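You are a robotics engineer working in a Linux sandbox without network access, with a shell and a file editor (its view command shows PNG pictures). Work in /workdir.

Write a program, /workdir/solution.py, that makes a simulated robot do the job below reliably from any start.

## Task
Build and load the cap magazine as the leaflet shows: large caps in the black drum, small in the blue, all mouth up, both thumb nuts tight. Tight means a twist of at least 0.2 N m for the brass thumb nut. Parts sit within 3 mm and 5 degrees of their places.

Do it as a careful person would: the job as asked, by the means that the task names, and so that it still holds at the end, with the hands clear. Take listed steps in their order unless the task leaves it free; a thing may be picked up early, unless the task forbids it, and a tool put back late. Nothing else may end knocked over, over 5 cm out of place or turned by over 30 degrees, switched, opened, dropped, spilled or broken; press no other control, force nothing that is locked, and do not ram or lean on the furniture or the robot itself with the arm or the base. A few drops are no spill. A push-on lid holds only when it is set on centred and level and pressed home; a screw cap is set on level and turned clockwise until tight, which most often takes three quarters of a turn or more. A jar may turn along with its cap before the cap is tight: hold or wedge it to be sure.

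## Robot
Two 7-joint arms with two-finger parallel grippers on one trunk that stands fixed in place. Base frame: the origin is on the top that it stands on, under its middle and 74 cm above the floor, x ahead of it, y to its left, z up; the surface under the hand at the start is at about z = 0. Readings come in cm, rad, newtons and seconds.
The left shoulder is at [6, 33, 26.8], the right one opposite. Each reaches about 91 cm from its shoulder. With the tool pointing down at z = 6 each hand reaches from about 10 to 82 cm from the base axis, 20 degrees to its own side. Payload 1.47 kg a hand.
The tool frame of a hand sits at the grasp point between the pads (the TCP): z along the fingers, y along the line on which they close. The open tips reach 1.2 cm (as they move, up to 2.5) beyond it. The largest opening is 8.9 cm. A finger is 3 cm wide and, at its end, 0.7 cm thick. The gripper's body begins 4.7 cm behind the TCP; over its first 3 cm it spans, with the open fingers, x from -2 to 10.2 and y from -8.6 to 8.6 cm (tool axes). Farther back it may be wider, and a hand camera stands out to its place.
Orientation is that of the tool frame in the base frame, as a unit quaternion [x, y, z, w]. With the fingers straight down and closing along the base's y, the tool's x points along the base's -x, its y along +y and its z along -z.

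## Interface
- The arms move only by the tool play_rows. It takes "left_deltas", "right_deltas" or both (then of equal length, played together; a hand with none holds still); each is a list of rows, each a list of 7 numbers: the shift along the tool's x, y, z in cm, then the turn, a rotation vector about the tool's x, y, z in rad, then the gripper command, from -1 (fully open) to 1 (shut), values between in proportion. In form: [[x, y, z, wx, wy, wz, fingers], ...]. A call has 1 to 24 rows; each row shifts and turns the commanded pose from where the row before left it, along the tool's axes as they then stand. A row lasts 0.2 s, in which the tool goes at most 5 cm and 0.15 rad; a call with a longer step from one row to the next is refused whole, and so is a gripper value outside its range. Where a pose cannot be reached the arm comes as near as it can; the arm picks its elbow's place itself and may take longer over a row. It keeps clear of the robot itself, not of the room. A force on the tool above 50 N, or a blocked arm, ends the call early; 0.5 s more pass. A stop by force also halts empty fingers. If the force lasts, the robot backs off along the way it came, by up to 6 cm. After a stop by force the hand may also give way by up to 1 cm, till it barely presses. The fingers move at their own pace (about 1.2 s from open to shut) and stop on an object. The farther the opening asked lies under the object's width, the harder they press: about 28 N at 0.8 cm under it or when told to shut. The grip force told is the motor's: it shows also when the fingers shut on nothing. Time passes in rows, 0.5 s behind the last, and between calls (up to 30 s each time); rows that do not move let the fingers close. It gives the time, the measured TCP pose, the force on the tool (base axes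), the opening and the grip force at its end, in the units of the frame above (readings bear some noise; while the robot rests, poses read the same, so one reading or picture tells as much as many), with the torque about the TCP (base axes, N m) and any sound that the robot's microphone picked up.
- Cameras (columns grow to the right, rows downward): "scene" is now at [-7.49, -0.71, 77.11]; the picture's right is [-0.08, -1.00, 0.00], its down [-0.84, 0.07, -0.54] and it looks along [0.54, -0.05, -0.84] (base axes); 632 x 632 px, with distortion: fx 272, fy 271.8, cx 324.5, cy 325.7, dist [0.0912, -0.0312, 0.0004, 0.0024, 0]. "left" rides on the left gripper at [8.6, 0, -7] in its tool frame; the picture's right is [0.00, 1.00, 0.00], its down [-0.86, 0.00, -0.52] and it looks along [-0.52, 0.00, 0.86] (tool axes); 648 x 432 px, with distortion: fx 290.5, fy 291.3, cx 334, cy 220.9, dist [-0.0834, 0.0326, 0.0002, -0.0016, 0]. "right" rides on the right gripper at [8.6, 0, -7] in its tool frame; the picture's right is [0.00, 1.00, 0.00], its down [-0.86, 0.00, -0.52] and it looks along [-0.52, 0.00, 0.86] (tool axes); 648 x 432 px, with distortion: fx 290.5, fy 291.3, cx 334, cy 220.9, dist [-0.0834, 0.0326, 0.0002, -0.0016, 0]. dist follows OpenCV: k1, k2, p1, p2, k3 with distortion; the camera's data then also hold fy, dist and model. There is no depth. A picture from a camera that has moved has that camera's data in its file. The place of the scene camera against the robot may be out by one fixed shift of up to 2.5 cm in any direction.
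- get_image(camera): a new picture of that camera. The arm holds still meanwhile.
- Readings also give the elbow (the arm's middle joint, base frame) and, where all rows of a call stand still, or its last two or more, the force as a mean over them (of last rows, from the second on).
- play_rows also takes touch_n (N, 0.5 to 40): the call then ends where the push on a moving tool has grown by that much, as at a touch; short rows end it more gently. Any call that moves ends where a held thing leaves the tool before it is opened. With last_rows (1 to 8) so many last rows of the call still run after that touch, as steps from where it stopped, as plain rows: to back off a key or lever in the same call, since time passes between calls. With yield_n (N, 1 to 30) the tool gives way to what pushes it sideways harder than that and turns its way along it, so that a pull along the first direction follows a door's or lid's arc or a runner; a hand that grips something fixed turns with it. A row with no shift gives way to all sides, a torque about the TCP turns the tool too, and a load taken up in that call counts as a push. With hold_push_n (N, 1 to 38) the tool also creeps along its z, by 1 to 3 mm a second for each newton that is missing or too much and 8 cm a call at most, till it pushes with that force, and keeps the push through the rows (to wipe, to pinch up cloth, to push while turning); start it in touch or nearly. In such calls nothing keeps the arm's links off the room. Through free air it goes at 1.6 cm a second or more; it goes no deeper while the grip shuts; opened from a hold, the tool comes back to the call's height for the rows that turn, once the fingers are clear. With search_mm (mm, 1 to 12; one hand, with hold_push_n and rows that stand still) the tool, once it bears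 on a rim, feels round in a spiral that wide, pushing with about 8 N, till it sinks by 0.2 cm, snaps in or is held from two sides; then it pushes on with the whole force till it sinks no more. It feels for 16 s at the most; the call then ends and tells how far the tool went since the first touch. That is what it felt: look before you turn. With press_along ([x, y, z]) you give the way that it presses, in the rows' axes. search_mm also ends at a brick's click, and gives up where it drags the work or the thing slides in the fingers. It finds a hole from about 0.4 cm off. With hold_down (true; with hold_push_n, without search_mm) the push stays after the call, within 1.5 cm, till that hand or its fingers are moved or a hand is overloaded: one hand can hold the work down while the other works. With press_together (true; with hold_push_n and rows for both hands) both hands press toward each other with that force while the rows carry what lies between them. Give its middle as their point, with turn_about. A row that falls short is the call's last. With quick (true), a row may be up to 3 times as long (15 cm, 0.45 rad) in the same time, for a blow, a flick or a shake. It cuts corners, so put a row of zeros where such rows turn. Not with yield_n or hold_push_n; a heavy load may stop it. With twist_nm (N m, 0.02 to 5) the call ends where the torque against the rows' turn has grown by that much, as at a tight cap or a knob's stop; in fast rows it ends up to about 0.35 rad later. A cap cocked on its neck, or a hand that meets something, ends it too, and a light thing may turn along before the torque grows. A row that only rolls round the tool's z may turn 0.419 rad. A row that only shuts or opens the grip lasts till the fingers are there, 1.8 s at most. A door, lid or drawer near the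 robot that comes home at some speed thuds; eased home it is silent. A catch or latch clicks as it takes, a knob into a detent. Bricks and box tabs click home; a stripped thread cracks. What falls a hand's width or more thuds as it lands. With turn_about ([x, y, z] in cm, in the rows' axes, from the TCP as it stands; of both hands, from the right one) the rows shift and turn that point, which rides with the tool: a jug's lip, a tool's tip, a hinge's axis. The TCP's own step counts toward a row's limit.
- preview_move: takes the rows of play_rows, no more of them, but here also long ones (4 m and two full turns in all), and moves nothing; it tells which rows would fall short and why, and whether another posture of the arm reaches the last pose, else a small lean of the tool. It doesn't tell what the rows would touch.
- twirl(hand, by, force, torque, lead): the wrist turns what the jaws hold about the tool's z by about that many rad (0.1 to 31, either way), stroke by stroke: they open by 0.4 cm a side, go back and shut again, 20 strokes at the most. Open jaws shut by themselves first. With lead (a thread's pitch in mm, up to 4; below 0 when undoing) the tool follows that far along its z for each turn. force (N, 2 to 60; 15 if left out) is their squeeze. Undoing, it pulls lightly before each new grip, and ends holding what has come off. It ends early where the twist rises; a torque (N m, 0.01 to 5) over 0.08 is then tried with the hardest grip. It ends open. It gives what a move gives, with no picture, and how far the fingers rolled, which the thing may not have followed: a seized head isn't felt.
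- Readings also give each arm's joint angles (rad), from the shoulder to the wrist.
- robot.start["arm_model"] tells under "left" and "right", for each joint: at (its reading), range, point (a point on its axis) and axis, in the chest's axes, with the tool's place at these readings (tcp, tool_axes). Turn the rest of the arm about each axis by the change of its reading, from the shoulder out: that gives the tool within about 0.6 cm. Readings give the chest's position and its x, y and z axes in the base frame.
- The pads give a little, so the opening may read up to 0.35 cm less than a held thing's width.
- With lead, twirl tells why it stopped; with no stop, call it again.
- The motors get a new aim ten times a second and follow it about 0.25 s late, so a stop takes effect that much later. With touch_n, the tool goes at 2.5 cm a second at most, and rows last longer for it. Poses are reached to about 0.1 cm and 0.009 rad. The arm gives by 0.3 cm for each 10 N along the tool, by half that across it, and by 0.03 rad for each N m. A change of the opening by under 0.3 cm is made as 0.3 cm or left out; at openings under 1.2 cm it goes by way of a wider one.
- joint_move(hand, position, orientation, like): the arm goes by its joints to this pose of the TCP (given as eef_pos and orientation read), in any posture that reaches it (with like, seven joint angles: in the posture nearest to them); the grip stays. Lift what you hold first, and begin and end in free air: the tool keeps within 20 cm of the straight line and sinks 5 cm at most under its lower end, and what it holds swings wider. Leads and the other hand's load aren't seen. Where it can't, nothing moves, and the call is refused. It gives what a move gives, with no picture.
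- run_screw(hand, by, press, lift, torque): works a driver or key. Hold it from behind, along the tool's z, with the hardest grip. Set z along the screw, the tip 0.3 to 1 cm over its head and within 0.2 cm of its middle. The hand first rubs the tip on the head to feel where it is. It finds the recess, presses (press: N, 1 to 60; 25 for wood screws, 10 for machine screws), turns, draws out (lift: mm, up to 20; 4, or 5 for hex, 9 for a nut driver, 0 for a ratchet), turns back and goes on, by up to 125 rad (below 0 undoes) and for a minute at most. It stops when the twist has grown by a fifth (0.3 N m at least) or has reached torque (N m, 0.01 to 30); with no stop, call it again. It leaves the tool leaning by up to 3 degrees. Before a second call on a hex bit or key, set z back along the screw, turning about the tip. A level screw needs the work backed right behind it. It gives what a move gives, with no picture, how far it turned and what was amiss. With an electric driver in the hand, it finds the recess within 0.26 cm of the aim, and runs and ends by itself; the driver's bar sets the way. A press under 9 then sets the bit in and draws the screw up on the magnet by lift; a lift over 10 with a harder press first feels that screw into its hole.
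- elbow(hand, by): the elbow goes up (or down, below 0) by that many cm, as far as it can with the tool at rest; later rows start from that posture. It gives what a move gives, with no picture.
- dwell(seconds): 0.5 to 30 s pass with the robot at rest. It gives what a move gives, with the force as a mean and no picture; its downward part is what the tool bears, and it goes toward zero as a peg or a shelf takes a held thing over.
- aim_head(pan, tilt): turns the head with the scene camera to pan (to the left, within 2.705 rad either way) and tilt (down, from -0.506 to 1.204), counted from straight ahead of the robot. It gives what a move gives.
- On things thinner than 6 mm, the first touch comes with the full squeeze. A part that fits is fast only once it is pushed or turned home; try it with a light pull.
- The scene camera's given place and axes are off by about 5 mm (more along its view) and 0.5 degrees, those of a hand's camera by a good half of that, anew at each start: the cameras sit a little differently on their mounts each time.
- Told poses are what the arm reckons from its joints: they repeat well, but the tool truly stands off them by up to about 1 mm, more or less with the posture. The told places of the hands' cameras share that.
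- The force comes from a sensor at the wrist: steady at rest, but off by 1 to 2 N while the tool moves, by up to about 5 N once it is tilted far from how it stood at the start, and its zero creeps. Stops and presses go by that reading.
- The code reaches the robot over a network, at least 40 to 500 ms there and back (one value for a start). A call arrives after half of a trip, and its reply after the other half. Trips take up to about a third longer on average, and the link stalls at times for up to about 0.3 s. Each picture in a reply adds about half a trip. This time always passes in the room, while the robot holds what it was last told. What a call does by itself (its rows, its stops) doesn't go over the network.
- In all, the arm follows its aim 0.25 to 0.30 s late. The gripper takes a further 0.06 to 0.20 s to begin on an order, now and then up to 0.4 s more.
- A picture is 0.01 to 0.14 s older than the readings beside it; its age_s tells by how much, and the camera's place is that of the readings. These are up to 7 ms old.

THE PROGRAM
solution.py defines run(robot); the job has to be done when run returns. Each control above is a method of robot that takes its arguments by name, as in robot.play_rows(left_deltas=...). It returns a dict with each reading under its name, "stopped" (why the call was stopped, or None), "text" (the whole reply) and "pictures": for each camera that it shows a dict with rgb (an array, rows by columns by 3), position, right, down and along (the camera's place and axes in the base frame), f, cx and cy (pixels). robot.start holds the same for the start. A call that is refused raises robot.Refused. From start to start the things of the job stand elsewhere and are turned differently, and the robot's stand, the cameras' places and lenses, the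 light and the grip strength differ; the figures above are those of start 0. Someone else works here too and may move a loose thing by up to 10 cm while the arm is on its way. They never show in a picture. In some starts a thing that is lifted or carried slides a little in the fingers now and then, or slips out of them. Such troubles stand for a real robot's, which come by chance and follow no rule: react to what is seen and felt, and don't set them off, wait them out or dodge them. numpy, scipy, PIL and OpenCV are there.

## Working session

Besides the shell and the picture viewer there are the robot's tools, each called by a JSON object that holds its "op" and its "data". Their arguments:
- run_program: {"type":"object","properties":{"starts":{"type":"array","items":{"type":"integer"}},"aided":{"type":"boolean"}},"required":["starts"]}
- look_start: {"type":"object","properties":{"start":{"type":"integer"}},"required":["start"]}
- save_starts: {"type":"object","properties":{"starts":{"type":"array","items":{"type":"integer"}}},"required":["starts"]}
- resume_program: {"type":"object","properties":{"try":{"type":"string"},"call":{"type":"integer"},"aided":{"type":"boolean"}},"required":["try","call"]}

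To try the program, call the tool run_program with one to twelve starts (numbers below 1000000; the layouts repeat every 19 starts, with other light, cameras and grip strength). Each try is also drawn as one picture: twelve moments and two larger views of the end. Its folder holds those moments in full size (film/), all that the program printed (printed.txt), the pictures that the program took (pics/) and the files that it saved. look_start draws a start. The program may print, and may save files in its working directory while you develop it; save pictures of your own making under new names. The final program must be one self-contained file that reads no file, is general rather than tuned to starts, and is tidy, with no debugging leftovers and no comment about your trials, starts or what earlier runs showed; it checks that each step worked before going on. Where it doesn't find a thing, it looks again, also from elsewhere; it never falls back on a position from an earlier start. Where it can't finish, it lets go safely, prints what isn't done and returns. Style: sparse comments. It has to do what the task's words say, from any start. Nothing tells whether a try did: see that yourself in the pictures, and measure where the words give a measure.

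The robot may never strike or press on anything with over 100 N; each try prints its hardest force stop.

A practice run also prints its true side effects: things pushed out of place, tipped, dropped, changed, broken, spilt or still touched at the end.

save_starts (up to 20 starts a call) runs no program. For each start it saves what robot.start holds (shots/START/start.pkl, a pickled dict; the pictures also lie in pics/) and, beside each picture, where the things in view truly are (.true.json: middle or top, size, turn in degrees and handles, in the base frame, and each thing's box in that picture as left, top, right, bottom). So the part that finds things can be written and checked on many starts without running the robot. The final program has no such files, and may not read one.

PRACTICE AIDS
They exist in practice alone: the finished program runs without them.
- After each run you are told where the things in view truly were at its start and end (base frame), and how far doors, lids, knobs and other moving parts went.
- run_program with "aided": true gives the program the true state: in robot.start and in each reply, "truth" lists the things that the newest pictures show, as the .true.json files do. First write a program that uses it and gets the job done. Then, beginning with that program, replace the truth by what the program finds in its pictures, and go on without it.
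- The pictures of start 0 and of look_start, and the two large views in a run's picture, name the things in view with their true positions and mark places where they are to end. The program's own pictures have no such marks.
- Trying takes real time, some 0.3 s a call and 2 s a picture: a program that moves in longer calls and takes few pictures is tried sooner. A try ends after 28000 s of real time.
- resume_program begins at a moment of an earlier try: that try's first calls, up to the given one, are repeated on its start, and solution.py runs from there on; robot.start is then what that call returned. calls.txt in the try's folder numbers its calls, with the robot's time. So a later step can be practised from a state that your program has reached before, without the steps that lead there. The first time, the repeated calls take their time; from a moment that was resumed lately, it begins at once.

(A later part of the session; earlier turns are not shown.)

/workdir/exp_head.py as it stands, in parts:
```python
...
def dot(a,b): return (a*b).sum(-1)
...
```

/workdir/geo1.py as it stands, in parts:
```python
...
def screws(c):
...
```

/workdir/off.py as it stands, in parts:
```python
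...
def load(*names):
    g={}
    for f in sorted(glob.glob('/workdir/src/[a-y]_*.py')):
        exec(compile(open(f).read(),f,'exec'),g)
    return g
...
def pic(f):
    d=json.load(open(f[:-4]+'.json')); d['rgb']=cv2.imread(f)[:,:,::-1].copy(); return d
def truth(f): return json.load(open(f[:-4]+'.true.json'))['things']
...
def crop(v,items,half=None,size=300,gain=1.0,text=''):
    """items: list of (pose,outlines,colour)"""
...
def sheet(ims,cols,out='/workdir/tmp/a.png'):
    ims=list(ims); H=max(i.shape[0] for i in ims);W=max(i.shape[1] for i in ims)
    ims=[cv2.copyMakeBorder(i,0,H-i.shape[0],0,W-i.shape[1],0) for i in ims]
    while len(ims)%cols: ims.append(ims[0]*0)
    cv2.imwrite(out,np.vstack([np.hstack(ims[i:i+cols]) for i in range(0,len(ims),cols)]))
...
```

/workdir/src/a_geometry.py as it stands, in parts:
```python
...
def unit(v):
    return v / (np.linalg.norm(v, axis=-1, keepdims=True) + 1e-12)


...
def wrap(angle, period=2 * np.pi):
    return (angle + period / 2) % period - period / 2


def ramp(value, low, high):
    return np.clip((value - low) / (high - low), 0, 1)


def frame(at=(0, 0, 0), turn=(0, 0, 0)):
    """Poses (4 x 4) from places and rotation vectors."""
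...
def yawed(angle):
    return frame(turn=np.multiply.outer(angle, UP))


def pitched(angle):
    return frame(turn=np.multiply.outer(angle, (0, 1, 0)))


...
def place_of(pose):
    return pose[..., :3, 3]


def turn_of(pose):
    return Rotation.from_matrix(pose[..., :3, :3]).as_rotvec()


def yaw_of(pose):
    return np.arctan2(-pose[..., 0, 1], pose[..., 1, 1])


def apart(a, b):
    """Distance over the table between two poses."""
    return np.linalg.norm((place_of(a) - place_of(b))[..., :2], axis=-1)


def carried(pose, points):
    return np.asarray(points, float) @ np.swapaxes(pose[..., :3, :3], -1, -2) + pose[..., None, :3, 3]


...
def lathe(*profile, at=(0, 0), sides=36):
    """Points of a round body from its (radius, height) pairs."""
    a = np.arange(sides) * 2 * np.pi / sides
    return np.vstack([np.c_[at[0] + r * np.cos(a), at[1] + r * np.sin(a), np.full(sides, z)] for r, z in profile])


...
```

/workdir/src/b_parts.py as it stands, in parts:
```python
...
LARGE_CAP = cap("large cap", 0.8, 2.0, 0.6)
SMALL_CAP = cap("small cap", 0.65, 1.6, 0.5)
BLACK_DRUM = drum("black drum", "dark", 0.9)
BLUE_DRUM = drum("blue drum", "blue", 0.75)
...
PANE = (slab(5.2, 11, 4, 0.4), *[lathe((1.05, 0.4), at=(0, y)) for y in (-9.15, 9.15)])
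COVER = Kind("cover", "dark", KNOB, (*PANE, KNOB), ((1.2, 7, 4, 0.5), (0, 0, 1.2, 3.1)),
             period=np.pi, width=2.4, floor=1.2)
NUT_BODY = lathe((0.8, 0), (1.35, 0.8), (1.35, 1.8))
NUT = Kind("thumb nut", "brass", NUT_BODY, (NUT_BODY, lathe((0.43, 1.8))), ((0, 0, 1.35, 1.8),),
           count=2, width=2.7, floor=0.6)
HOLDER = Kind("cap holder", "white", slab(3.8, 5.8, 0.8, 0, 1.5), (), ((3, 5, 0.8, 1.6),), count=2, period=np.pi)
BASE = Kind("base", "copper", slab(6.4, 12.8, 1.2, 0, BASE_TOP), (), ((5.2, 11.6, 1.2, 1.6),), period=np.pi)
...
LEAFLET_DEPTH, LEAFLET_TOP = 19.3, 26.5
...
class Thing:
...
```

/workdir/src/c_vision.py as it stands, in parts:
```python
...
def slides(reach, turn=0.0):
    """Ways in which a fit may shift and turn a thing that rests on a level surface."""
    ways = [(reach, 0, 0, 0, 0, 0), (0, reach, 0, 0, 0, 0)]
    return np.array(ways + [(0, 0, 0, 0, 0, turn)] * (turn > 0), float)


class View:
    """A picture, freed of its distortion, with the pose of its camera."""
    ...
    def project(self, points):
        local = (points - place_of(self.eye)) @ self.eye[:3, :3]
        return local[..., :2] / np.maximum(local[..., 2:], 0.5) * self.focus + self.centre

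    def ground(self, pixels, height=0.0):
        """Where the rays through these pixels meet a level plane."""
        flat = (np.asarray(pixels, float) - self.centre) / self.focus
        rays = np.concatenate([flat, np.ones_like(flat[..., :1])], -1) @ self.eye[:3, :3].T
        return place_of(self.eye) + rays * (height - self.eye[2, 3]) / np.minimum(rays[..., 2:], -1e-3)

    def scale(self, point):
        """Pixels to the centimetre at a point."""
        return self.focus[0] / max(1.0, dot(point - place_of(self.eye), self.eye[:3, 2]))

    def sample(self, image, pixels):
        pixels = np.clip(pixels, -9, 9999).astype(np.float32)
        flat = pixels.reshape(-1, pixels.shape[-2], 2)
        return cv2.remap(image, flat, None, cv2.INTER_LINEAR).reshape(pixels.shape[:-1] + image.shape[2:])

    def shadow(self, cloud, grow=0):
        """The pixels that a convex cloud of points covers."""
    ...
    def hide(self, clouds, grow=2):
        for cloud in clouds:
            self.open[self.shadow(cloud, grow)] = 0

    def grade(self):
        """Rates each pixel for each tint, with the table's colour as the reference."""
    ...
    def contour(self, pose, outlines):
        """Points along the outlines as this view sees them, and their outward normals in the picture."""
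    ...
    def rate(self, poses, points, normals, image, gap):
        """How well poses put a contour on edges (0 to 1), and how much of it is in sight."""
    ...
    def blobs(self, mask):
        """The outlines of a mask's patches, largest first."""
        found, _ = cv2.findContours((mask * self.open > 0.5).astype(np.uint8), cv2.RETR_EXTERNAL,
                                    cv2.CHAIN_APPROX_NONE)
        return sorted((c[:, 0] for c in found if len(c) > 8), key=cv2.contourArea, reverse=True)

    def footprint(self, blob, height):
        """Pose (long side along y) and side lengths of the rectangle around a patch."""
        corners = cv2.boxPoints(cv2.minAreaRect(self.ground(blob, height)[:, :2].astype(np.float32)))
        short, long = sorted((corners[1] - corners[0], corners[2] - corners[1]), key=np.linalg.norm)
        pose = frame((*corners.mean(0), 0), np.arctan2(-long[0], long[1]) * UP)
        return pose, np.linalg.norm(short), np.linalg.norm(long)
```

View /workdir/tmp/a.png

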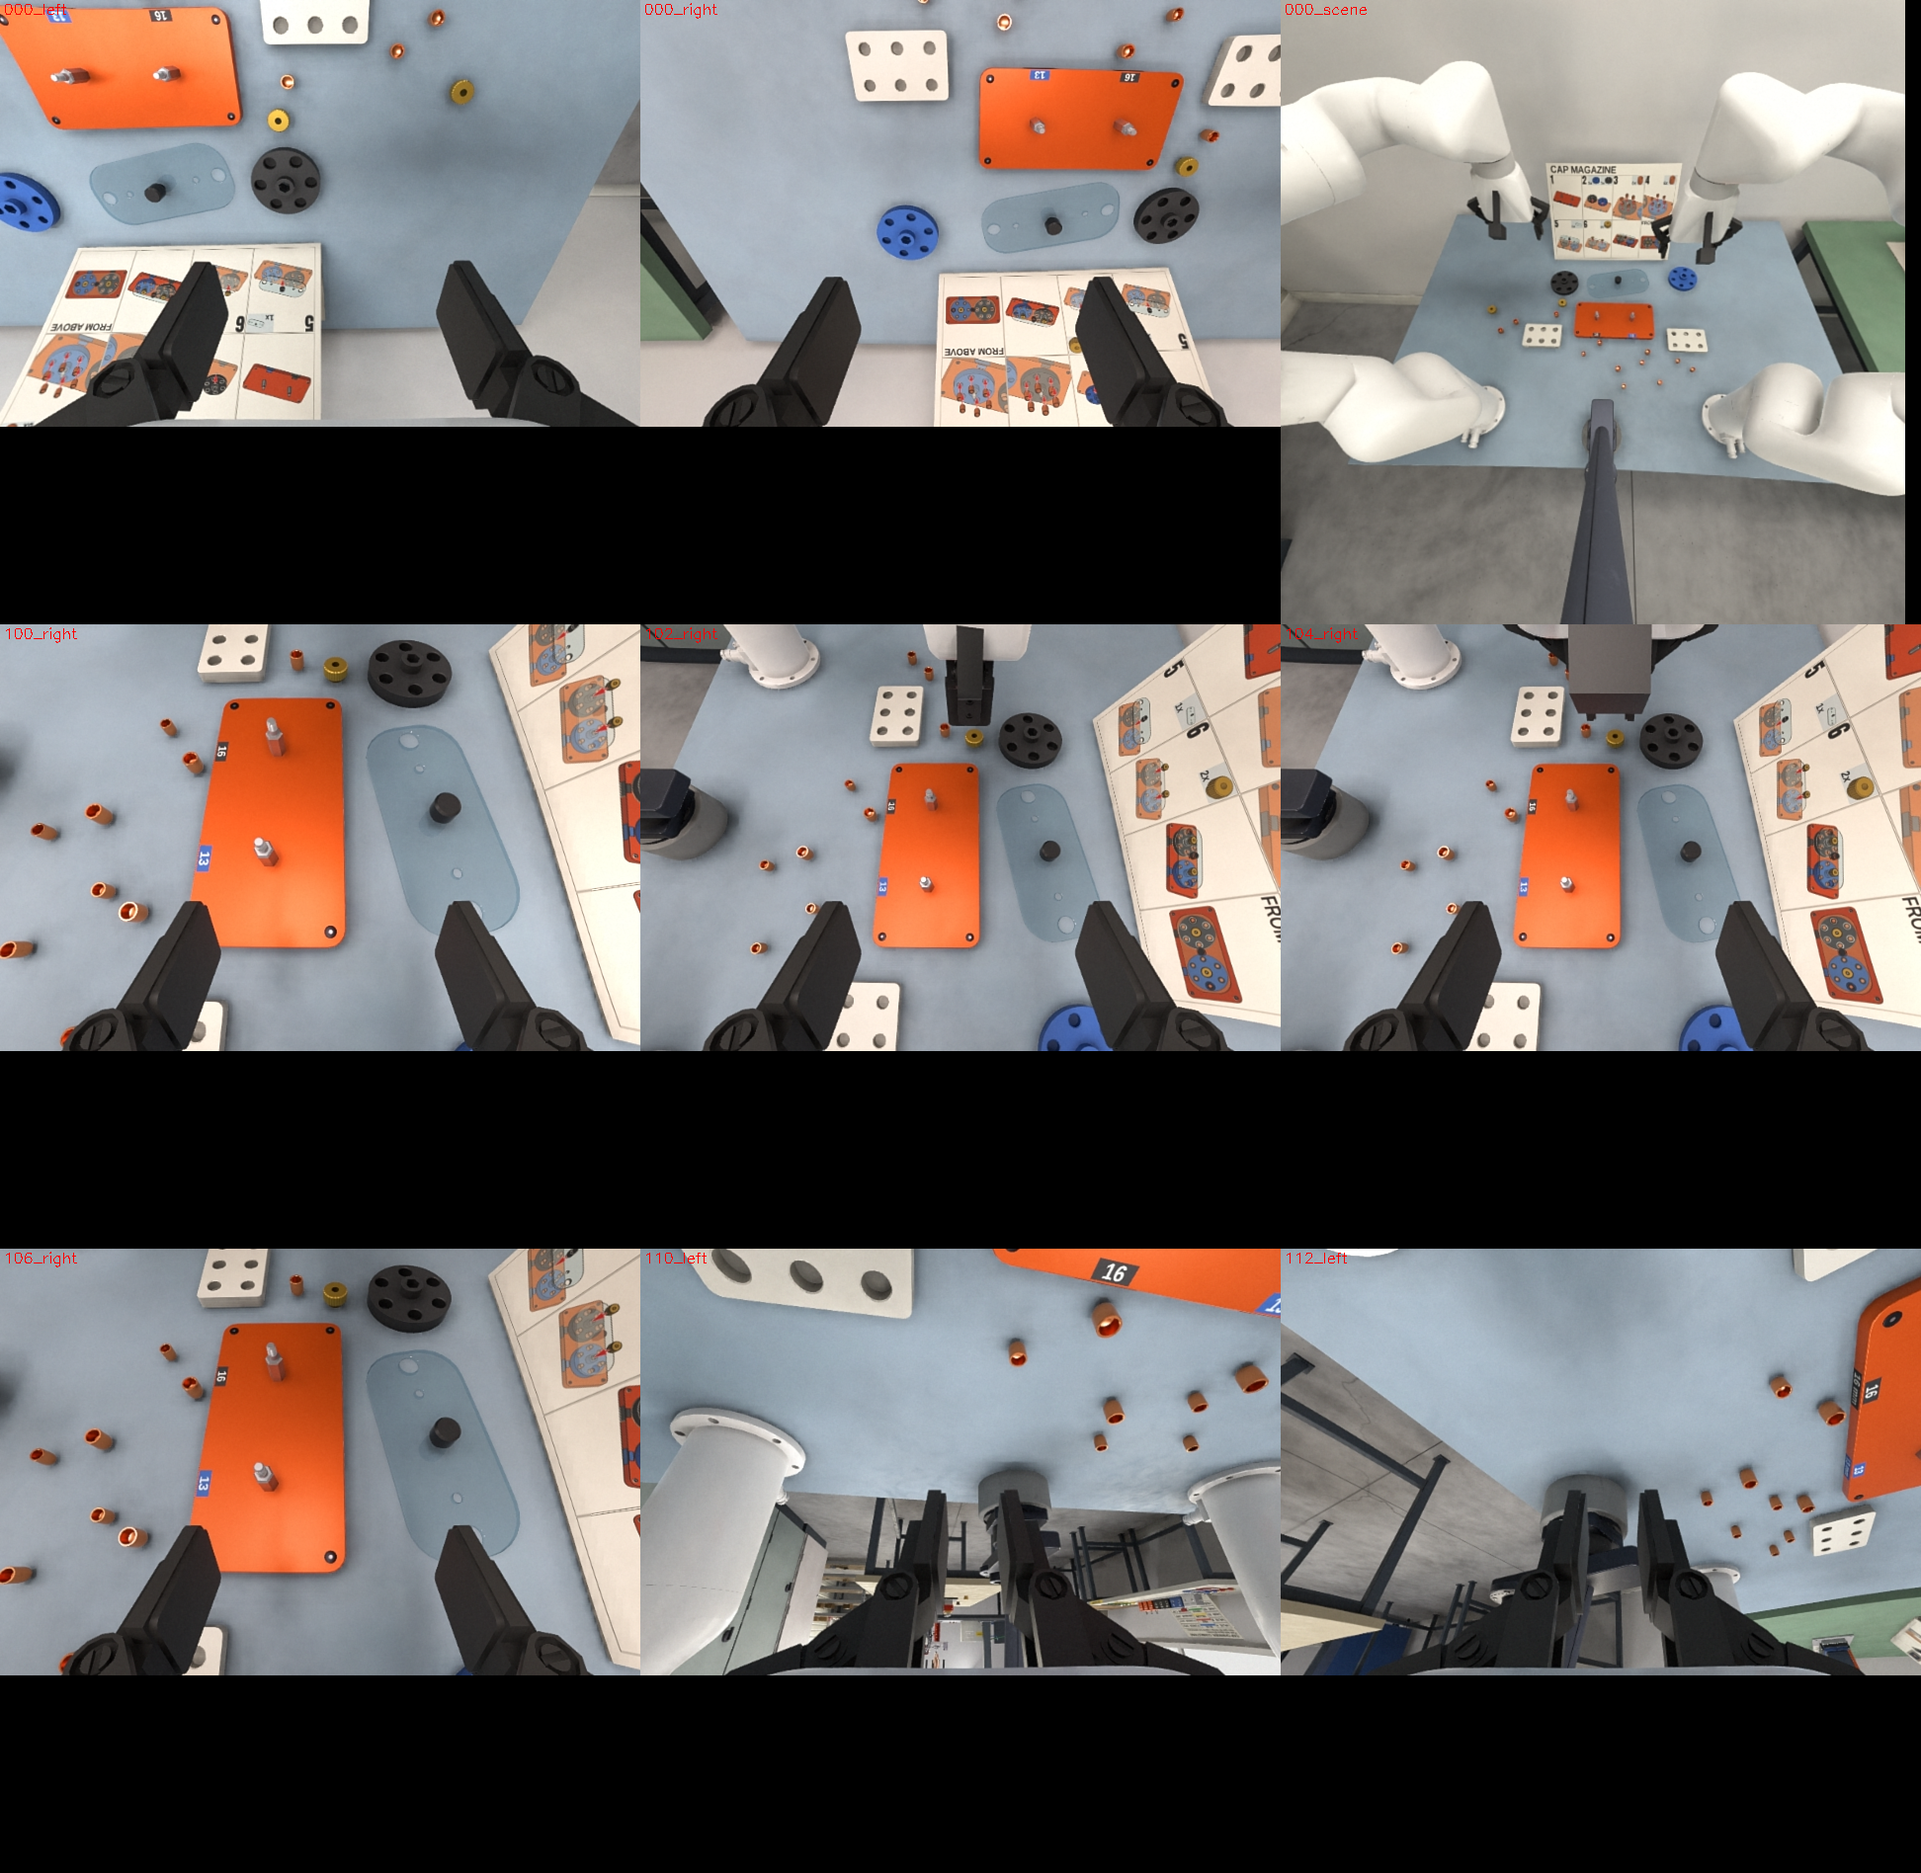

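```bash
cd /workdir && cat > src/d_finding.py <<'E'

def find_base(view):
    """The orange plate, or None. Which way round it lies is left open."""
    orange = ramp(view.colour[..., 0] - view.colour[..., 2], 0.3, 0.9)
    for blob in view.blobs(orange)[:6]:
        pose, short, long = view.footprint(blob, BASE_TOP)
        if 10 < short < 17 and 22 < long < 31:
            pose, score, _ = view.fit(pose, [BASE.body], slides(1.0, 0.06), orange)
            if score > 0.35:
                return pose
    return None


def find_leaflet(view, base):
    """The base turned so that its x points to the leaflet, and the middle of the leaflet's front foot."""
    face = [LEAFLET[LEAFLET[:, 0] < LEAFLET_DEPTH / 4 + 0.1]]
    fits = []
    for bench in (base, base @ yawed(np.pi)):
        for ahead, aside in itertools.product((22, 28), (-8, 0, 8)):
            start = bench @ frame((ahead, aside, 0))
            pose, score, _ = view.fit(start, face, slides(4, 0.1), 1 - view.tints["table"], gap=1.5)
            fits.append((score, bench, pose))
    score, bench, pose = max(fits, key=lambda fit: fit[0])
    return (bench, pose) if score > 0.3 else None


def find_screws(view, bench, reach=0.4):
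    """Index and measured place of each of the base's screws that shows clearly."""
    found = []
    for index, screw in enumerate(SCREWS):
        pose, score, seen = view.fit(bench @ frame(screw), [SCREW], slides(reach), -view.colour[..., 0])
        if score > 0.4 and seen > 0.9:
            found.append((index, place_of(pose)))
    return found


def calibrate(sights, bench):
    """Adjusts the base's pose and each camera's mount to all sights (hand, view, screw, pixel) of the screws."""
    hands = sorted({sight[0] for sight in sights})

    def unpack(x):
        mounts = {hand: frame(m[:3], m[3:]) for hand, m in zip(hands, x[3:].reshape(-1, 6))}
        return bench @ frame((x[0], x[1], 0), x[2] * UP), mounts

    def errors(x):
        pose, mounts = unpack(x)
        out = [(x[3:].reshape(-1, 6) / (0.8, 0.8, 0.8, 0.015, 0.015, 0.015)).ravel()]
        for hand, view, index, pixel in sights:
            view.eye = view.told @ mounts[hand]
            out.append(view.project(carried(pose, SCREWS)[index]) - pixel)
        return np.concatenate(out)

    result = least_squares(errors, np.zeros(3 + 6 * len(hands)), loss="soft_l1", f_scale=0.5, x_scale="jac")
    return (*unpack(result.x), np.sqrt(np.mean(errors(result.x) ** 2)))


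def fit_cover(view, knob):
    """Turns the faint pane about its knob till its outline fits."""
    shade = -4 * view.colour[..., 0]
    poses = knob @ yawed(np.arange(0, np.pi, 0.04))
    rates = [view.rate(pose, *view.contour(pose, PANE[:1]), ramp(shade - shade.min(), 0, 99) * 99, 4)[0]
             for pose in poses]
    return view.fit(poses[np.argmax(rates)], COVER.edges, slides(0.3, 0.04))


def identify(view, tint, pixel, depth):
    """The thing that best explains a patch of a tint around a pixel, with depth pixels to the patch's edge."""
    spot = view.ground(pixel, 1.0)
    size = depth / view.scale(spot)
    pose = frame(spot * (1, 1, 0))
    mask = view.tints[tint]
    options = []
    if tint == "metal":
        u, v = np.round(pixel).astype(int)
        around = np.s_[max(0, v - int(depth)):v + int(depth) + 1, max(0, u - int(depth)):u + int(depth) + 1]
        brass = view.tints["brass"][around].sum() > view.tints["copper"][around].sum()
        if 0.3 < size < 2:
            options = [(kind, pose) for kind in ((NUT,) if brass else CAPS)]
    elif tint == "white" and 2 < size < 5.5:
        options = [(HOLDER, pose @ yawed(yaw)) for yaw in np.arange(0, np.pi, np.pi / 4)]
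    elif tint != "white" and 2.5 < size < 6.5:
        options = [(BLACK_DRUM if tint == "dark" else BLUE_DRUM, pose)]
    elif tint == "dark" and 0.8 < size < 1.8:
        options = [(COVER, frame(view.ground(pixel, 2.0) * (1, 1, 0)))]
    best = None
    for kind, start in options:
        ways = slides(0.4 * kind.radius, 0.4 * (kind is HOLDER))
        pose, score, seen = view.fit(start, [kind.body], ways, mask, gap=1.2)
        if seen > 0.55 and score > (best[0] if best else 0.45):
            best = score, seen, kind, pose
    if best is None:
        return None
    score, seen, kind, pose = best
    rim = view.project(carried(pose, lathe((kind.radius + 1.5, 0))))
    if (view.sample(view.tints["table"], rim) * view.sample(view.open, rim)).mean() < 0.25:
        return None
    if kind is COVER:
        pose, outline, _ = fit_cover(view, pose)
        if outline < 0.33:
            return None
    return Thing(kind, pose, score * seen * min(1.0, view.scale(spot) / 14))


def find_things(view):
    """All loose things that stand on the table in a view."""
    things = []
    for tint in ("metal", "blue", "dark", "white"):
        for blob in view.blobs(view.tints[tint]):
            spot = view.ground(blob.mean(0))
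            if np.linalg.norm(spot - place_of(view.eye)) > 60 or cv2.contourArea(blob) < 0.4 * view.scale(spot) ** 2:
                continue
            patch = cv2.fillPoly(np.zeros(view.size, np.uint8), [blob], 1)
            for _ in range(3):
                depth = cv2.distanceTransform(np.pad(patch, 1), cv2.DIST_L2, 5)[1:-1, 1:-1]
                peak = np.array(np.unravel_index(depth.argmax(), depth.shape)[::-1], float)
                core = np.argwhere(depth > 0.8 * depth.max())[:, ::-1]
                core = core[np.linalg.norm(core - peak, axis=1) <= depth.max()]
                thing = identify(view, tint, core.mean(0), depth.max()) if depth.max() > 2 else None
                if thing is None:
                    break
                things.append(thing)
                patch[view.shadow(carried(thing.pose, thing.kind.body), 2)] = 0
    return things


def refine(view, thing):
    """Fits a thing that rests on something closely; gives its pose and how well it fits."""
    kind, pose = thing.kind, thing.pose
    if kind in (BLACK_DRUM, BLUE_DRUM):
        poses = pose @ yawed(np.linspace(-0.5, 0.5, 15) * kind.period)
        pose = max(poses, key=lambda p: view.rate(p, *view.contour(p, kind.edges[1:]), view.colour, 2.5)[0])
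    pose, score, seen = view.fit(pose, kind.edges, slides(0.15, 0.04 * (kind.period > 0)))
    return pose, score * (seen > 0.4)

E
cat > src/e_arm.py <<'E'

# The robot.

SHOULDERS = {"left": np.array([6.0, 33.0, 26.8]), "right": np.array([6.0, -33.0, 26.8])}
JOINT_LOW = np.array([-2.9, -1.8, -1.0, 0.0, -2.6, 0.3, -2.85])
JOINT_HIGH = np.array([2.9, 1.9, 1.0, 3.1, 2.6, 2.5, 2.85])
CAMERA = np.array([8.6, 0.0, -7.0])
OPEN = 8.8
PAD = 1.5
# Prisms: x, y, yaw, half x, half y, corner radius, bottom, top.
MAST = np.array([(0, 0, 0, 0, 0, 5.2, 0, 5.5), (2.5, 0, 0, 6.5, 0.5, 2.3, 5, 14), (-2, 0, 0, 1, 0, 3, 5, 24),
                 (-5, 0, 0, 2, 0, 3, 24, 46), (-8, 0, 0, 2, 0, 3.5, 46, 70), (-8, 0, 0, 2, 3, 7, 68, 90)], float)
COLUMNS = np.array([(x, y, 0, 0, 0, *size) for x, y, _ in SHOULDERS.values()
                    for size in ((6.4, 0, 1.5), (5.3, 0, 17), (7.5, 17, 34))], float)


class Trouble(Exception):
    """A step went wrong in a way that another attempt may put right."""


def hand_down(yaw=0.0, tilt=0.0):
    """Fingers down; the camera is toward the robot at yaw 0 and sinks as the tilt grows."""
    return yawed(yaw) @ pitched(np.pi - np.asarray(tilt, float))


def tip_length(width):
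    return np.interp(width, (2.2, 3.1, 4.4, 6.7, 8.9), (2.51, 2.47, 2.35, 1.96, 1.22))


def finger_clouds(width):
    """Convex pieces of the gripper that its own camera sees, in the tool frame."""
    half, tip = width / 2, tip_length(width)
    clouds = [box((-2.1, 2.1), (-4.4, 4.4), (-4.9, -7))]
    for s in (-1, 1):
        clouds += [box((-PAD, PAD), (s * half, s * (half + 0.65)), (tip, tip - 4.3)),
                   box((-1, 1), (s * half, s * (half + 1.2)), (tip - 1.2, tip - 4.3)),
                   np.r_[box((-PAD, PAD), (s * half, s * (half + 1.6)), (tip - 3.9, tip - 5.3)),
                         box((-PAD, PAD), (s * 1.2, s * 3), (-6.5,))],
                   np.r_[box((-0.8, 0.8), (s * half, s * (half + 1.6)), (tip - 4.4,)),
                         box((-0.8, 0.8), (s * (0.75 * half + 5.1),), (-4.2 - 0.1 * width, -5.4))]]
    return clouds


def hand_balls(width):
    """Points and balls (x, y, z, radius) that cover the hand, in the tool frame."""
    half, tip = width / 2, tip_length(width)
    side = [(x, y, tip - z, 0) for x, y, z in box(np.linspace(-PAD, PAD, 5), (half, half + 0.65), (0, 0.9))]
    side += [(x, y, tip - z, 0) for x, y, z in box((-PAD, PAD), (half, half + 0.65), (1.8, 2.8, 3.8))]
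    side += [(x, half + 1.2, tip - z, 0) for x in (-1, 0, 1) for z in (1.1, 2.4)]
    side += [(x, half + 0.7, tip - 4.7, 1.0) for x in (-0.6, 0.6)]
    side += [(0, half + 2.3, -4.3, 1.1), (0, 0.75 * half + 4.1, -5.3, 1.1), (0, 2.3, -7, 2.4), (0, 1.2, -10.5, 3.2),
             (0, 1, -14, 3.8), (0, 4.6, -15, 1.6)]
    middle = [(0, 0, -7, 2.3), (9.4, 0, -8.3, 2.0), (6.3, 0, -11, 1.2), (0, 0, -18, 4.2), (0, 0, -22.5, 4.6),
              (0, 0, -27, 5.0)]
    return np.array(side + [(x, -y, z, r) for x, y, z, r in side] + middle)


def posture(side, poses):
    """Joint angles with the elbow up, whether they can be had, and balls along the forearm."""
    shoulder, along = SHOULDERS[side], poses[..., :3, 2]
    upper, fore = np.hypot(5.25, 29.3), np.hypot(7.75, 34.25)
    flange = place_of(poses) - 24.7 * along - shoulder
    crank = unit(np.cross(np.cross(UP, place_of(poses) - shoulder), -along))
    for _ in range(8):
        wrist = flange - 7.6 * crank
        span, out = np.linalg.norm(wrist, axis=-1), unit(wrist * (1, 1, 0))
        lean = np.arctan2(dot(wrist, out), wrist[..., 2])
        first = lean - np.arccos(np.clip((upper ** 2 + span ** 2 - fore ** 2) / (2 * upper * span), -1, 1))
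        second = lean + np.arccos(np.clip((fore ** 2 + span ** 2 - upper ** 2) / (2 * fore * span), -1, 1))
        second = second + np.arctan2(7.75, 34.25)
        forearm = out * np.sin(second)[..., None] + UP * np.cos(second)[..., None]
        across = np.cross(UP, out)
        hinge = unit(np.cross(forearm, along))
        hinge = hinge * np.sign(dot(hinge, across))[..., None]
        crank = np.cross(along, hinge)

    def angle(a, b, axis):
        return np.arctan2(dot(np.cross(a, b), axis), dot(a, b))

    sign = -1 if side == "left" else 1
    lift = first - np.arctan2(5.25, 29.3)
    joints = np.stack([sign * np.arctan2(out[..., 1], out[..., 0]), lift, 0 * lift, second - lift,
                       sign * angle(across, hinge, forearm), angle(forearm, along, hinge),
                       sign * angle(crank, poses[..., :3, 0], along)], -1)
    able = (span < upper + fore - 1.0) & ((joints > JOINT_LOW) & (joints < JOINT_HIGH)).all(-1)
    elbow = upper * (out * np.sin(first)[..., None] + UP * np.cos(first)[..., None])
    bend = wrist - 26 * forearm
    links = np.stack([wrist, wrist - 9 * forearm, wrist - 18 * forearm, bend, elbow], -2) + shoulder
    radii = np.broadcast_to(np.array([6.0, 5.5, 5.0, 5.5, 7.5])[:, None], links.shape[:-1] + (1,))
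    return joints, able, np.concatenate([links, radii], -1)


def placed_balls(poses, balls):
    centres = carried(poses, balls[:, :3])
    return np.concatenate([centres, np.broadcast_to(balls[:, 3:], centres.shape[:-1] + (1,))], -1)


def clearance(balls, prisms):
    """Least gap between each set of balls and any of the prisms."""
    balls = balls.astype(np.float32)
    least = np.full(balls.shape[:-2], 99.0)
    for x, y, yaw, half_x, half_y, corner, bottom, top in prisms.astype(np.float32):
        dx, dy = balls[..., 0] - x, balls[..., 1] - y
        u, v = abs(dx * np.cos(yaw) + dy * np.sin(yaw)) - half_x, abs(dy * np.cos(yaw) - dx * np.sin(yaw)) - half_y
        beside = np.hypot(np.maximum(u, 0), np.maximum(v, 0)) + np.minimum(np.maximum(u, v), 0) - corner
        above = np.maximum(balls[..., 2] - top, bottom - balls[..., 2])
        gap = np.hypot(np.maximum(beside, 0), np.maximum(above, 0)) + np.minimum(np.maximum(beside, above), 0)
        least = np.minimum(least, (gap - balls[..., 3]).min(-1))
    return least


def line(start, end, stride, spin=None):
    """Evenly spaced poses after start up to end; spin is the turn about the vertical, which may be the long way."""
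    spin = wrap(yaw_of(end) - yaw_of(start)) if spin is None else spin
    rest = turn_of(np.linalg.inv(start) @ yawed(-spin) @ end)
    shift = place_of(end) - place_of(start)
    count = max(np.linalg.norm(shift) / stride, (abs(spin) + np.linalg.norm(rest)) / min(0.14, 0.04 * stride + 0.01))
    share = np.linspace(0, 1, int(count) + 2)[1:]
    poses = yawed(share * spin) @ start @ frame(turn=np.outer(share, rest))
    poses[:, :3, 3] = place_of(start) + np.outer(share, shift)
    return poses


class Arm:
    def __init__(self, robot, side, readings):
        self.robot, self.side, self.readings = robot, side, readings
        self.mount = np.eye(4)
        self.opening = OPEN

    @property
    def pose(self):
        turn = Rotation.from_quat(self.readings[self.side + "_orientation"]).as_rotvec()
        return frame(self.readings[self.side + "_eef_pos"], turn)

    @property
    def width(self):
        return self.readings[self.side + "_width"]

    @property
    def joints(self):
        return np.array(self.readings[self.side + "_joint angles"])

    def call(self, control, **arguments):
        try:
            reply = getattr(self.robot, control)(**arguments)
        except self.robot.Refused as refusal:
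            raise Trouble(f"{control} was refused: {refusal}") from refusal
        self.readings.update(reply)
        return reply["stopped"]

    def rows(self, poses):
        steps = np.linalg.inv(np.concatenate([[self.pose], poses[:-1]])) @ poses
        fingers = np.clip(1 - (self.opening + 0.04) / 4.44, -1, 1)
        return np.c_[place_of(steps), turn_of(steps), np.full(len(steps), fingers)].round(6).tolist()

    def follow(self, poses, **options):
        """Plays rows through the poses; gives the reason if that was stopped."""
        rows = self.rows(poses)
        for first in range(0, len(rows), 24):
            stopped = self.call("play_rows", **{self.side + "_deltas": rows[first:first + 24]}, **options)
            if stopped:
                return stopped
        return None

    def slide(self, goal, stride=3.0, **options):
        return self.follow(line(self.pose, goal, stride), **options)

    def grip(self, opening):
        self.opening = opening
        self.follow(self.pose[None])

    def swing(self, goal):
        self.call("joint_move", hand=self.side, position=place_of(goal).tolist(),
                  orientation=Rotation.from_matrix(goal[:3, :3]).as_quat().tolist(),
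                  like=posture(self.side, goal)[0].tolist())

    def balls(self, poses, width):
        return np.concatenate([placed_balls(poses, hand_balls(width)), posture(self.side, poses)[2]], -2)

    def prisms(self):
        """The arm as it stands, as an obstacle to the other one."""
        balls = self.balls(self.pose, self.width)
        elbow, shoulder = np.array(self.readings[self.side + "_elbow"]), SHOULDERS[self.side]
        upper = [(*(shoulder + share * (elbow - shoulder)), 6.5) for share in (0.3, 0.65, 1.0)]
        return np.array([(x, y, 0, 0, 0, r + 1, z - r, z + r) for x, y, z, r in [*balls[balls[:, 3] > 1], *upper]])

    def look(self):
        view = View(self.robot.get_image(camera=self.side)["pictures"][self.side], self.mount)
        view.hide([carried(self.pose, cloud) for cloud in finger_clouds(self.width)])
        return view

E
python - <<'E'
import sys; sys.path.insert(0,'/workdir')
from off import *
# base + leaflet from scene pictures
ims=[]
for n in list(range(19))+[24,31]:
    f=f'shots/{n}/pics/000_scene.png'; t=time.time(); v=View(pic(f)); v.grade(); b=find_base(v)
    if b is None: print(n,'no base'); continue
    r=find_leaflet(v,b)
    if r is None: print(n,'no leaflet'); continue
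    b,l=r; rel=np.linalg.inv(b)@l
    print(n,place_of(b)[:2],np.degrees(yaw_of(b)).round(1),'leaflet',place_of(rel)[:2],np.degrees(yaw_of(rel)).round(1),round(time.time()-t,2))
    ims.append(crop(v,[(b,[BASE.body],(0,255,0)),(l,[LEAFLET],(255,0,255))],half=150,size=300,text=str(n)))
sheet(ims,6)
E
```

```text
0 [50.33 -0.59] 89.0 leaflet [25.03  9.7 ] 3.0 0.28
1 [ 30.37 -16.08] -0.5 leaflet [25.36 -6.  ] -3.4 0.26
2 [ 35.51 -11.63] -0.3 leaflet [26.64 -3.41] -0.3 0.24
3 [36.24  0.66] -1.0 leaflet [26.03  2.29] -2.2 0.35
4 [34.16 -3.5 ] -0.9 leaflet [26.23  1.63] -2.3 0.36
5 [34.06 -2.38] -0.1 leaflet [26.18  1.65] 0.8 0.38
6 [36.33 -8.06] -2.1 leaflet [26.79  2.35] 0.4 0.36
7 [35.43  7.7 ] -0.9 leaflet [23.83  3.37] 5.3 0.3
8 [60.33 -0.96] 90.5 leaflet [24.12 -4.01] 7.2 0.23
9 [52.12  1.14] -89.9 leaflet [25.57 -9.47] 3.8 0.38
10 [34.67 -7.08] -0.2 leaflet [26.8  -3.32] 2.1 0.32
11 [34.84 -2.56] 0.4 leaflet [26.75 -0.35] -0.3 0.4
12 [29.78 -3.06] -0.2 leaflet [22.01 -9.46] 0.4 0.4
13 [51.54 -1.58] -89.7 leaflet [24.96 -2.71] 1.8 0.33
14 [33.9  -8.31] -0.2 leaflet [23.99  4.31] -1.8 0.36
15 [30.98 -3.99] -0.1 leaflet [25.62  5.05] 1.9 0.34
16 [35.5  7.2] 0.0 leaflet [23.32 -2.82] 1.8 0.36
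17 [ 36.06 -11.86] 0.5 leaflet [22.24  5.85] -2.5 0.34
18 [ 34.86 -22.51] 0.2 leaflet [23.26 -5.86] 1.0 0.3
24 [35.56 -3.63] -0.1 leaflet [26.25  1.42] 1.9 0.35
31 [32.24 -1.96] 0.3 leaflet [22.18 -9.78] -0.1 0.37
```

View /workdir/tmp/a.png

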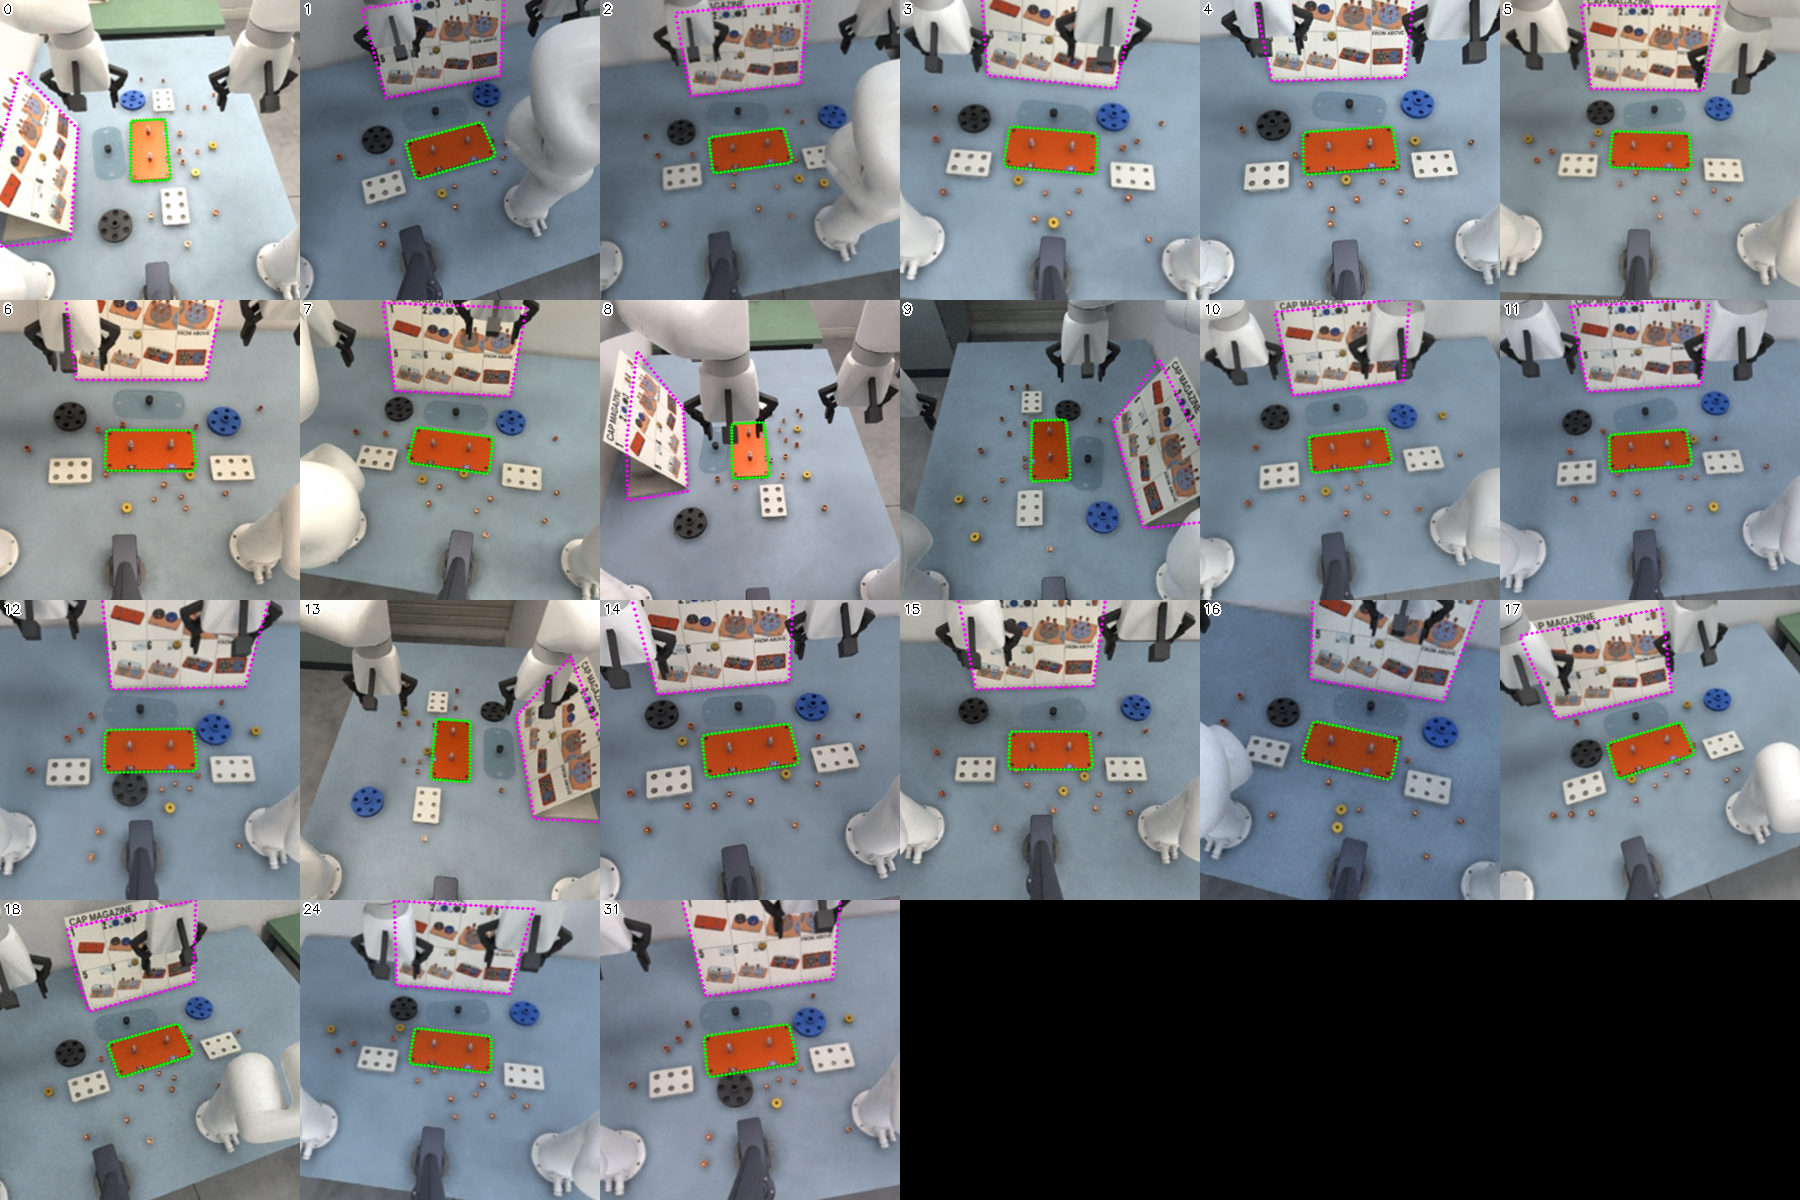

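```bash
cd /workdir && python - <<'E'
import re
p='src/b_parts.py'; s=open(p).read()
a=s.index('LEAFLET_DEPTH'); b=s.index('CAPS = ')
s=s[:a]+'''LEAFLET_LEAN, LEAFLET_DEPTH, LEAFLET_TOP = 13.4, 19.3, 26.5
LEAFLET = np.vstack([box((x,), np.linspace(-21, 21, 8), (z,)) for x, z in (
    *np.outer(np.linspace(0, 1, 7), (LEAFLET_LEAN, LEAFLET_TOP)), (LEAFLET_DEPTH, 0))])
'''+s[b:]
s=s.replace("lathe((0.8, 0), (1.35, 0.8), (1.35, 1.8))","lathe((0.9, 0), (1.35, 0.7), (1.35, 1.8))")
open(p,'w').write(s)
p='src/d_finding.py'; s=open(p).read()
s=s.replace("face = [LEAFLET[LEAFLET[:, 0] < LEAFLET_DEPTH / 4 + 0.1]]","face = [LEAFLET[LEAFLET[:, 0] < LEAFLET_LEAN / 2 + 0.1]]")
s=s.replace('''    shade = -4 * view.colour[..., 0]
    poses = knob @ yawed(np.arange(0, np.pi, 0.04))
    rates = [view.rate(pose, *view.contour(pose, PANE[:1]), ramp(shade - shade.min(), 0, 99) * 99, 4)[0]
             for pose in poses]
    return view.fit(poses[np.argmax(rates)], COVER.edges, slides(0.3, 0.04))
''','''    poses = knob @ yawed(np.arange(0, np.pi, 0.05))
    gap = max(1.5, 0.3 * view.scale(place_of(knob)))
    pose = max(poses, key=lambda p: view.rate(p, *view.contour(p, PANE[:1]), view.colour, gap)[0])
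    return view.fit(pose, PANE, slides(0.4, 0.05))
''')
open(p,'w').write(s)
E
cat > tmp/det.py <<'E'
import sys; sys.path.insert(0,'/workdir')
from off import *
K={'large weld cap':LARGE_CAP,'small weld cap':SMALL_CAP,'brass thumb nut':NUT,'black drum':BLACK_DRUM,'blue drum':BLUE_DRUM,'clear cover':COVER,'large cap holder':HOLDER,'small cap holder':HOLDER}
ims=[];bad=[]
import collections
stat=collections.defaultdict(list)
for n in list(range(19))+[24,31]:
    st=pickle.load(open(f'shots/{n}/start.pkl','rb'))
    v=View(pic(f'shots/{n}/pics/000_scene.png')); v.grade(); b,l=find_leaflet(v,find_base(v)); rel=np.linalg.inv(b)@l
    tr={}
    for m in (n%19,n%19+19):
        for f in glob.glob(f'shots/{m}/pics/*.png'):
            for t in truth(f): tr[tuple(t['centre'])]=t
    for h in ('left','right'):
        f=f'shots/{n}/pics/000_{h}.png'; v=View(pic(f)); arm=Arm(None,h,st)
        v.hide([carried(arm.pose,c) for c in finger_clouds(8.87)],3)
        bb,s,seen=v.fit(b,[BASE.body],slides(3,.05),ramp(v.colour[...,0]-v.colour[...,2],.3,.9))
        if s<.4: bb=b
        v.hide([carried(bb@rel,LEAFLET),carried(bb,BASE.body)],3); t0=time.time(); v.grade(); th=find_things(v); dt=time.time()-t0
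        for x in th:
            t=min(tr.values(),key=lambda t:np.hypot(*(np.array(t['centre'][:2])-place_of(x.pose)[:2]))); d=np.hypot(*(np.array(t['centre'][:2])-place_of(x.pose)[:2]))
            sc=v.scale(place_of(x.pose))
            if d>2: 
                if x.kind not in (HOLDER,): bad.append(crop(v,[(x.pose,[x.kind.body],(0,255,0))],size=200,text=f'{n}{h[0]} ghost {x.kind.name}\n{x.quality:.2f} {sc:.1f}'))
            elif K.get(t['name']) is not x.kind: bad.append(crop(v,[(x.pose,[x.kind.body],(0,255,0))],size=200,text=f'{n}{h[0]} {x.kind.name}\nis {t["name"]}\n{x.quality:.2f} {sc:.1f}'))
            else: stat[x.kind.name].append((d,x.quality/min(1,sc/14),abs(wrap(yaw_of(x.pose)-np.radians(t['yaw']-90),np.pi))*57))
        for t in tr.values():
            if t['name'] not in K: continue
            k=K[t['name']]; T=frame((*t['centre'][:2],0),np.radians(t['yaw']-90)*UP)
            if np.linalg.norm(place_of(T)-place_of(v.eye))>55: continue
            if v.rate(T,*v.contour(T,[k.body]),v.colour,3)[1]<.8: continue
            if not any(apart(x.pose,T)<2 for x in th): bad.append(crop(v,[(T,[k.body],(0,0,255))],size=200,text=f'{n}{h[0]} missed {k.name}\n{v.scale(place_of(T)):.1f}'))
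        print(n,h,len(th),round(dt,2),end='; ')
print()
for k,a in stat.items(): print(k,len(a),np.percentile(a,[0,10,50,100],axis=0).T.tolist().__repr__()[:0],*np.percentile(a,[0,10,50,100],axis=0).T)
print(len(bad)); sheet(bad[:54],9)
E
python tmp/det.py
```

```text
0 left 8 0.43; 0 right 10 0.33; 1 left 5 0.24; 1 right 3 0.23; 2 left 7 0.25; 2 right 4 0.22; 3 left 6 0.34; 3 right 7 0.48; 4 left 6 0.24; 4 right 10 0.51; 5 left 7 0.34; 5 right 8 0.52; 6 left 9 0.42; 6 right 9 0.37; 7 left 7 0.33; 7 right 6 0.25; 8 left 9 0.38; 8 right 13 0.4; 9 left 9 0.35; 9 right 11 0.36; 10 left 3 0.18; 10 right 10 0.51; 11 left 4 0.15; 11 right 10 0.41; 12 left 4 0.14; 12 right 7 0.34; 13 left 12 0.32; 13 right 10 0.29; 14 left 8 0.28; 14 right 9 0.31; 15 left 4 0.2; 15 right 5 0.45; 16 left 6 0.26; 16 right 5 0.24; 17 left 8 0.35; 17 right 8 0.41; 18 left 5 0.3; 18 right 9 0.55; 24 left 9 0.5; 24 right 9 0.47; 31 left 7 0.3; 31 right 7 0.41; 
thumb nut 22  [0.06 0.11 0.35 0.87] [0.4  0.71 0.91 0.94] [ 0.99  8.75 36.81 67.65]
large cap 86  [0.03 0.1  0.33 0.98] [0.51 0.81 0.89 0.95] [ 0.99  1.99 50.74 89.54]
small cap 65  [0.06 0.16 0.31 0.95] [0.27 0.54 0.86 0.95] [ 0.99 13.93 42.78 89.54]
cover 38  [0.03 0.15 0.33 0.76] [0.71 0.77 0.85 0.92] [0.   0.05 0.29 1.36]
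blue drum 22  [0.08 0.17 0.27 0.67] [0.53 0.59 0.87 0.97] [ 5.97  6.96 32.83 88.54]
black drum 27  [0.01 0.06 0.3  0.93] [0.61 0.68 0.84 0.94] [ 2.98  2.98 50.74 89.54]
cap holder 9  [0.16 0.23 0.38 0.79] [0.43 0.45 0.67 0.97] [0.   0.   0.12 0.48]
23
```

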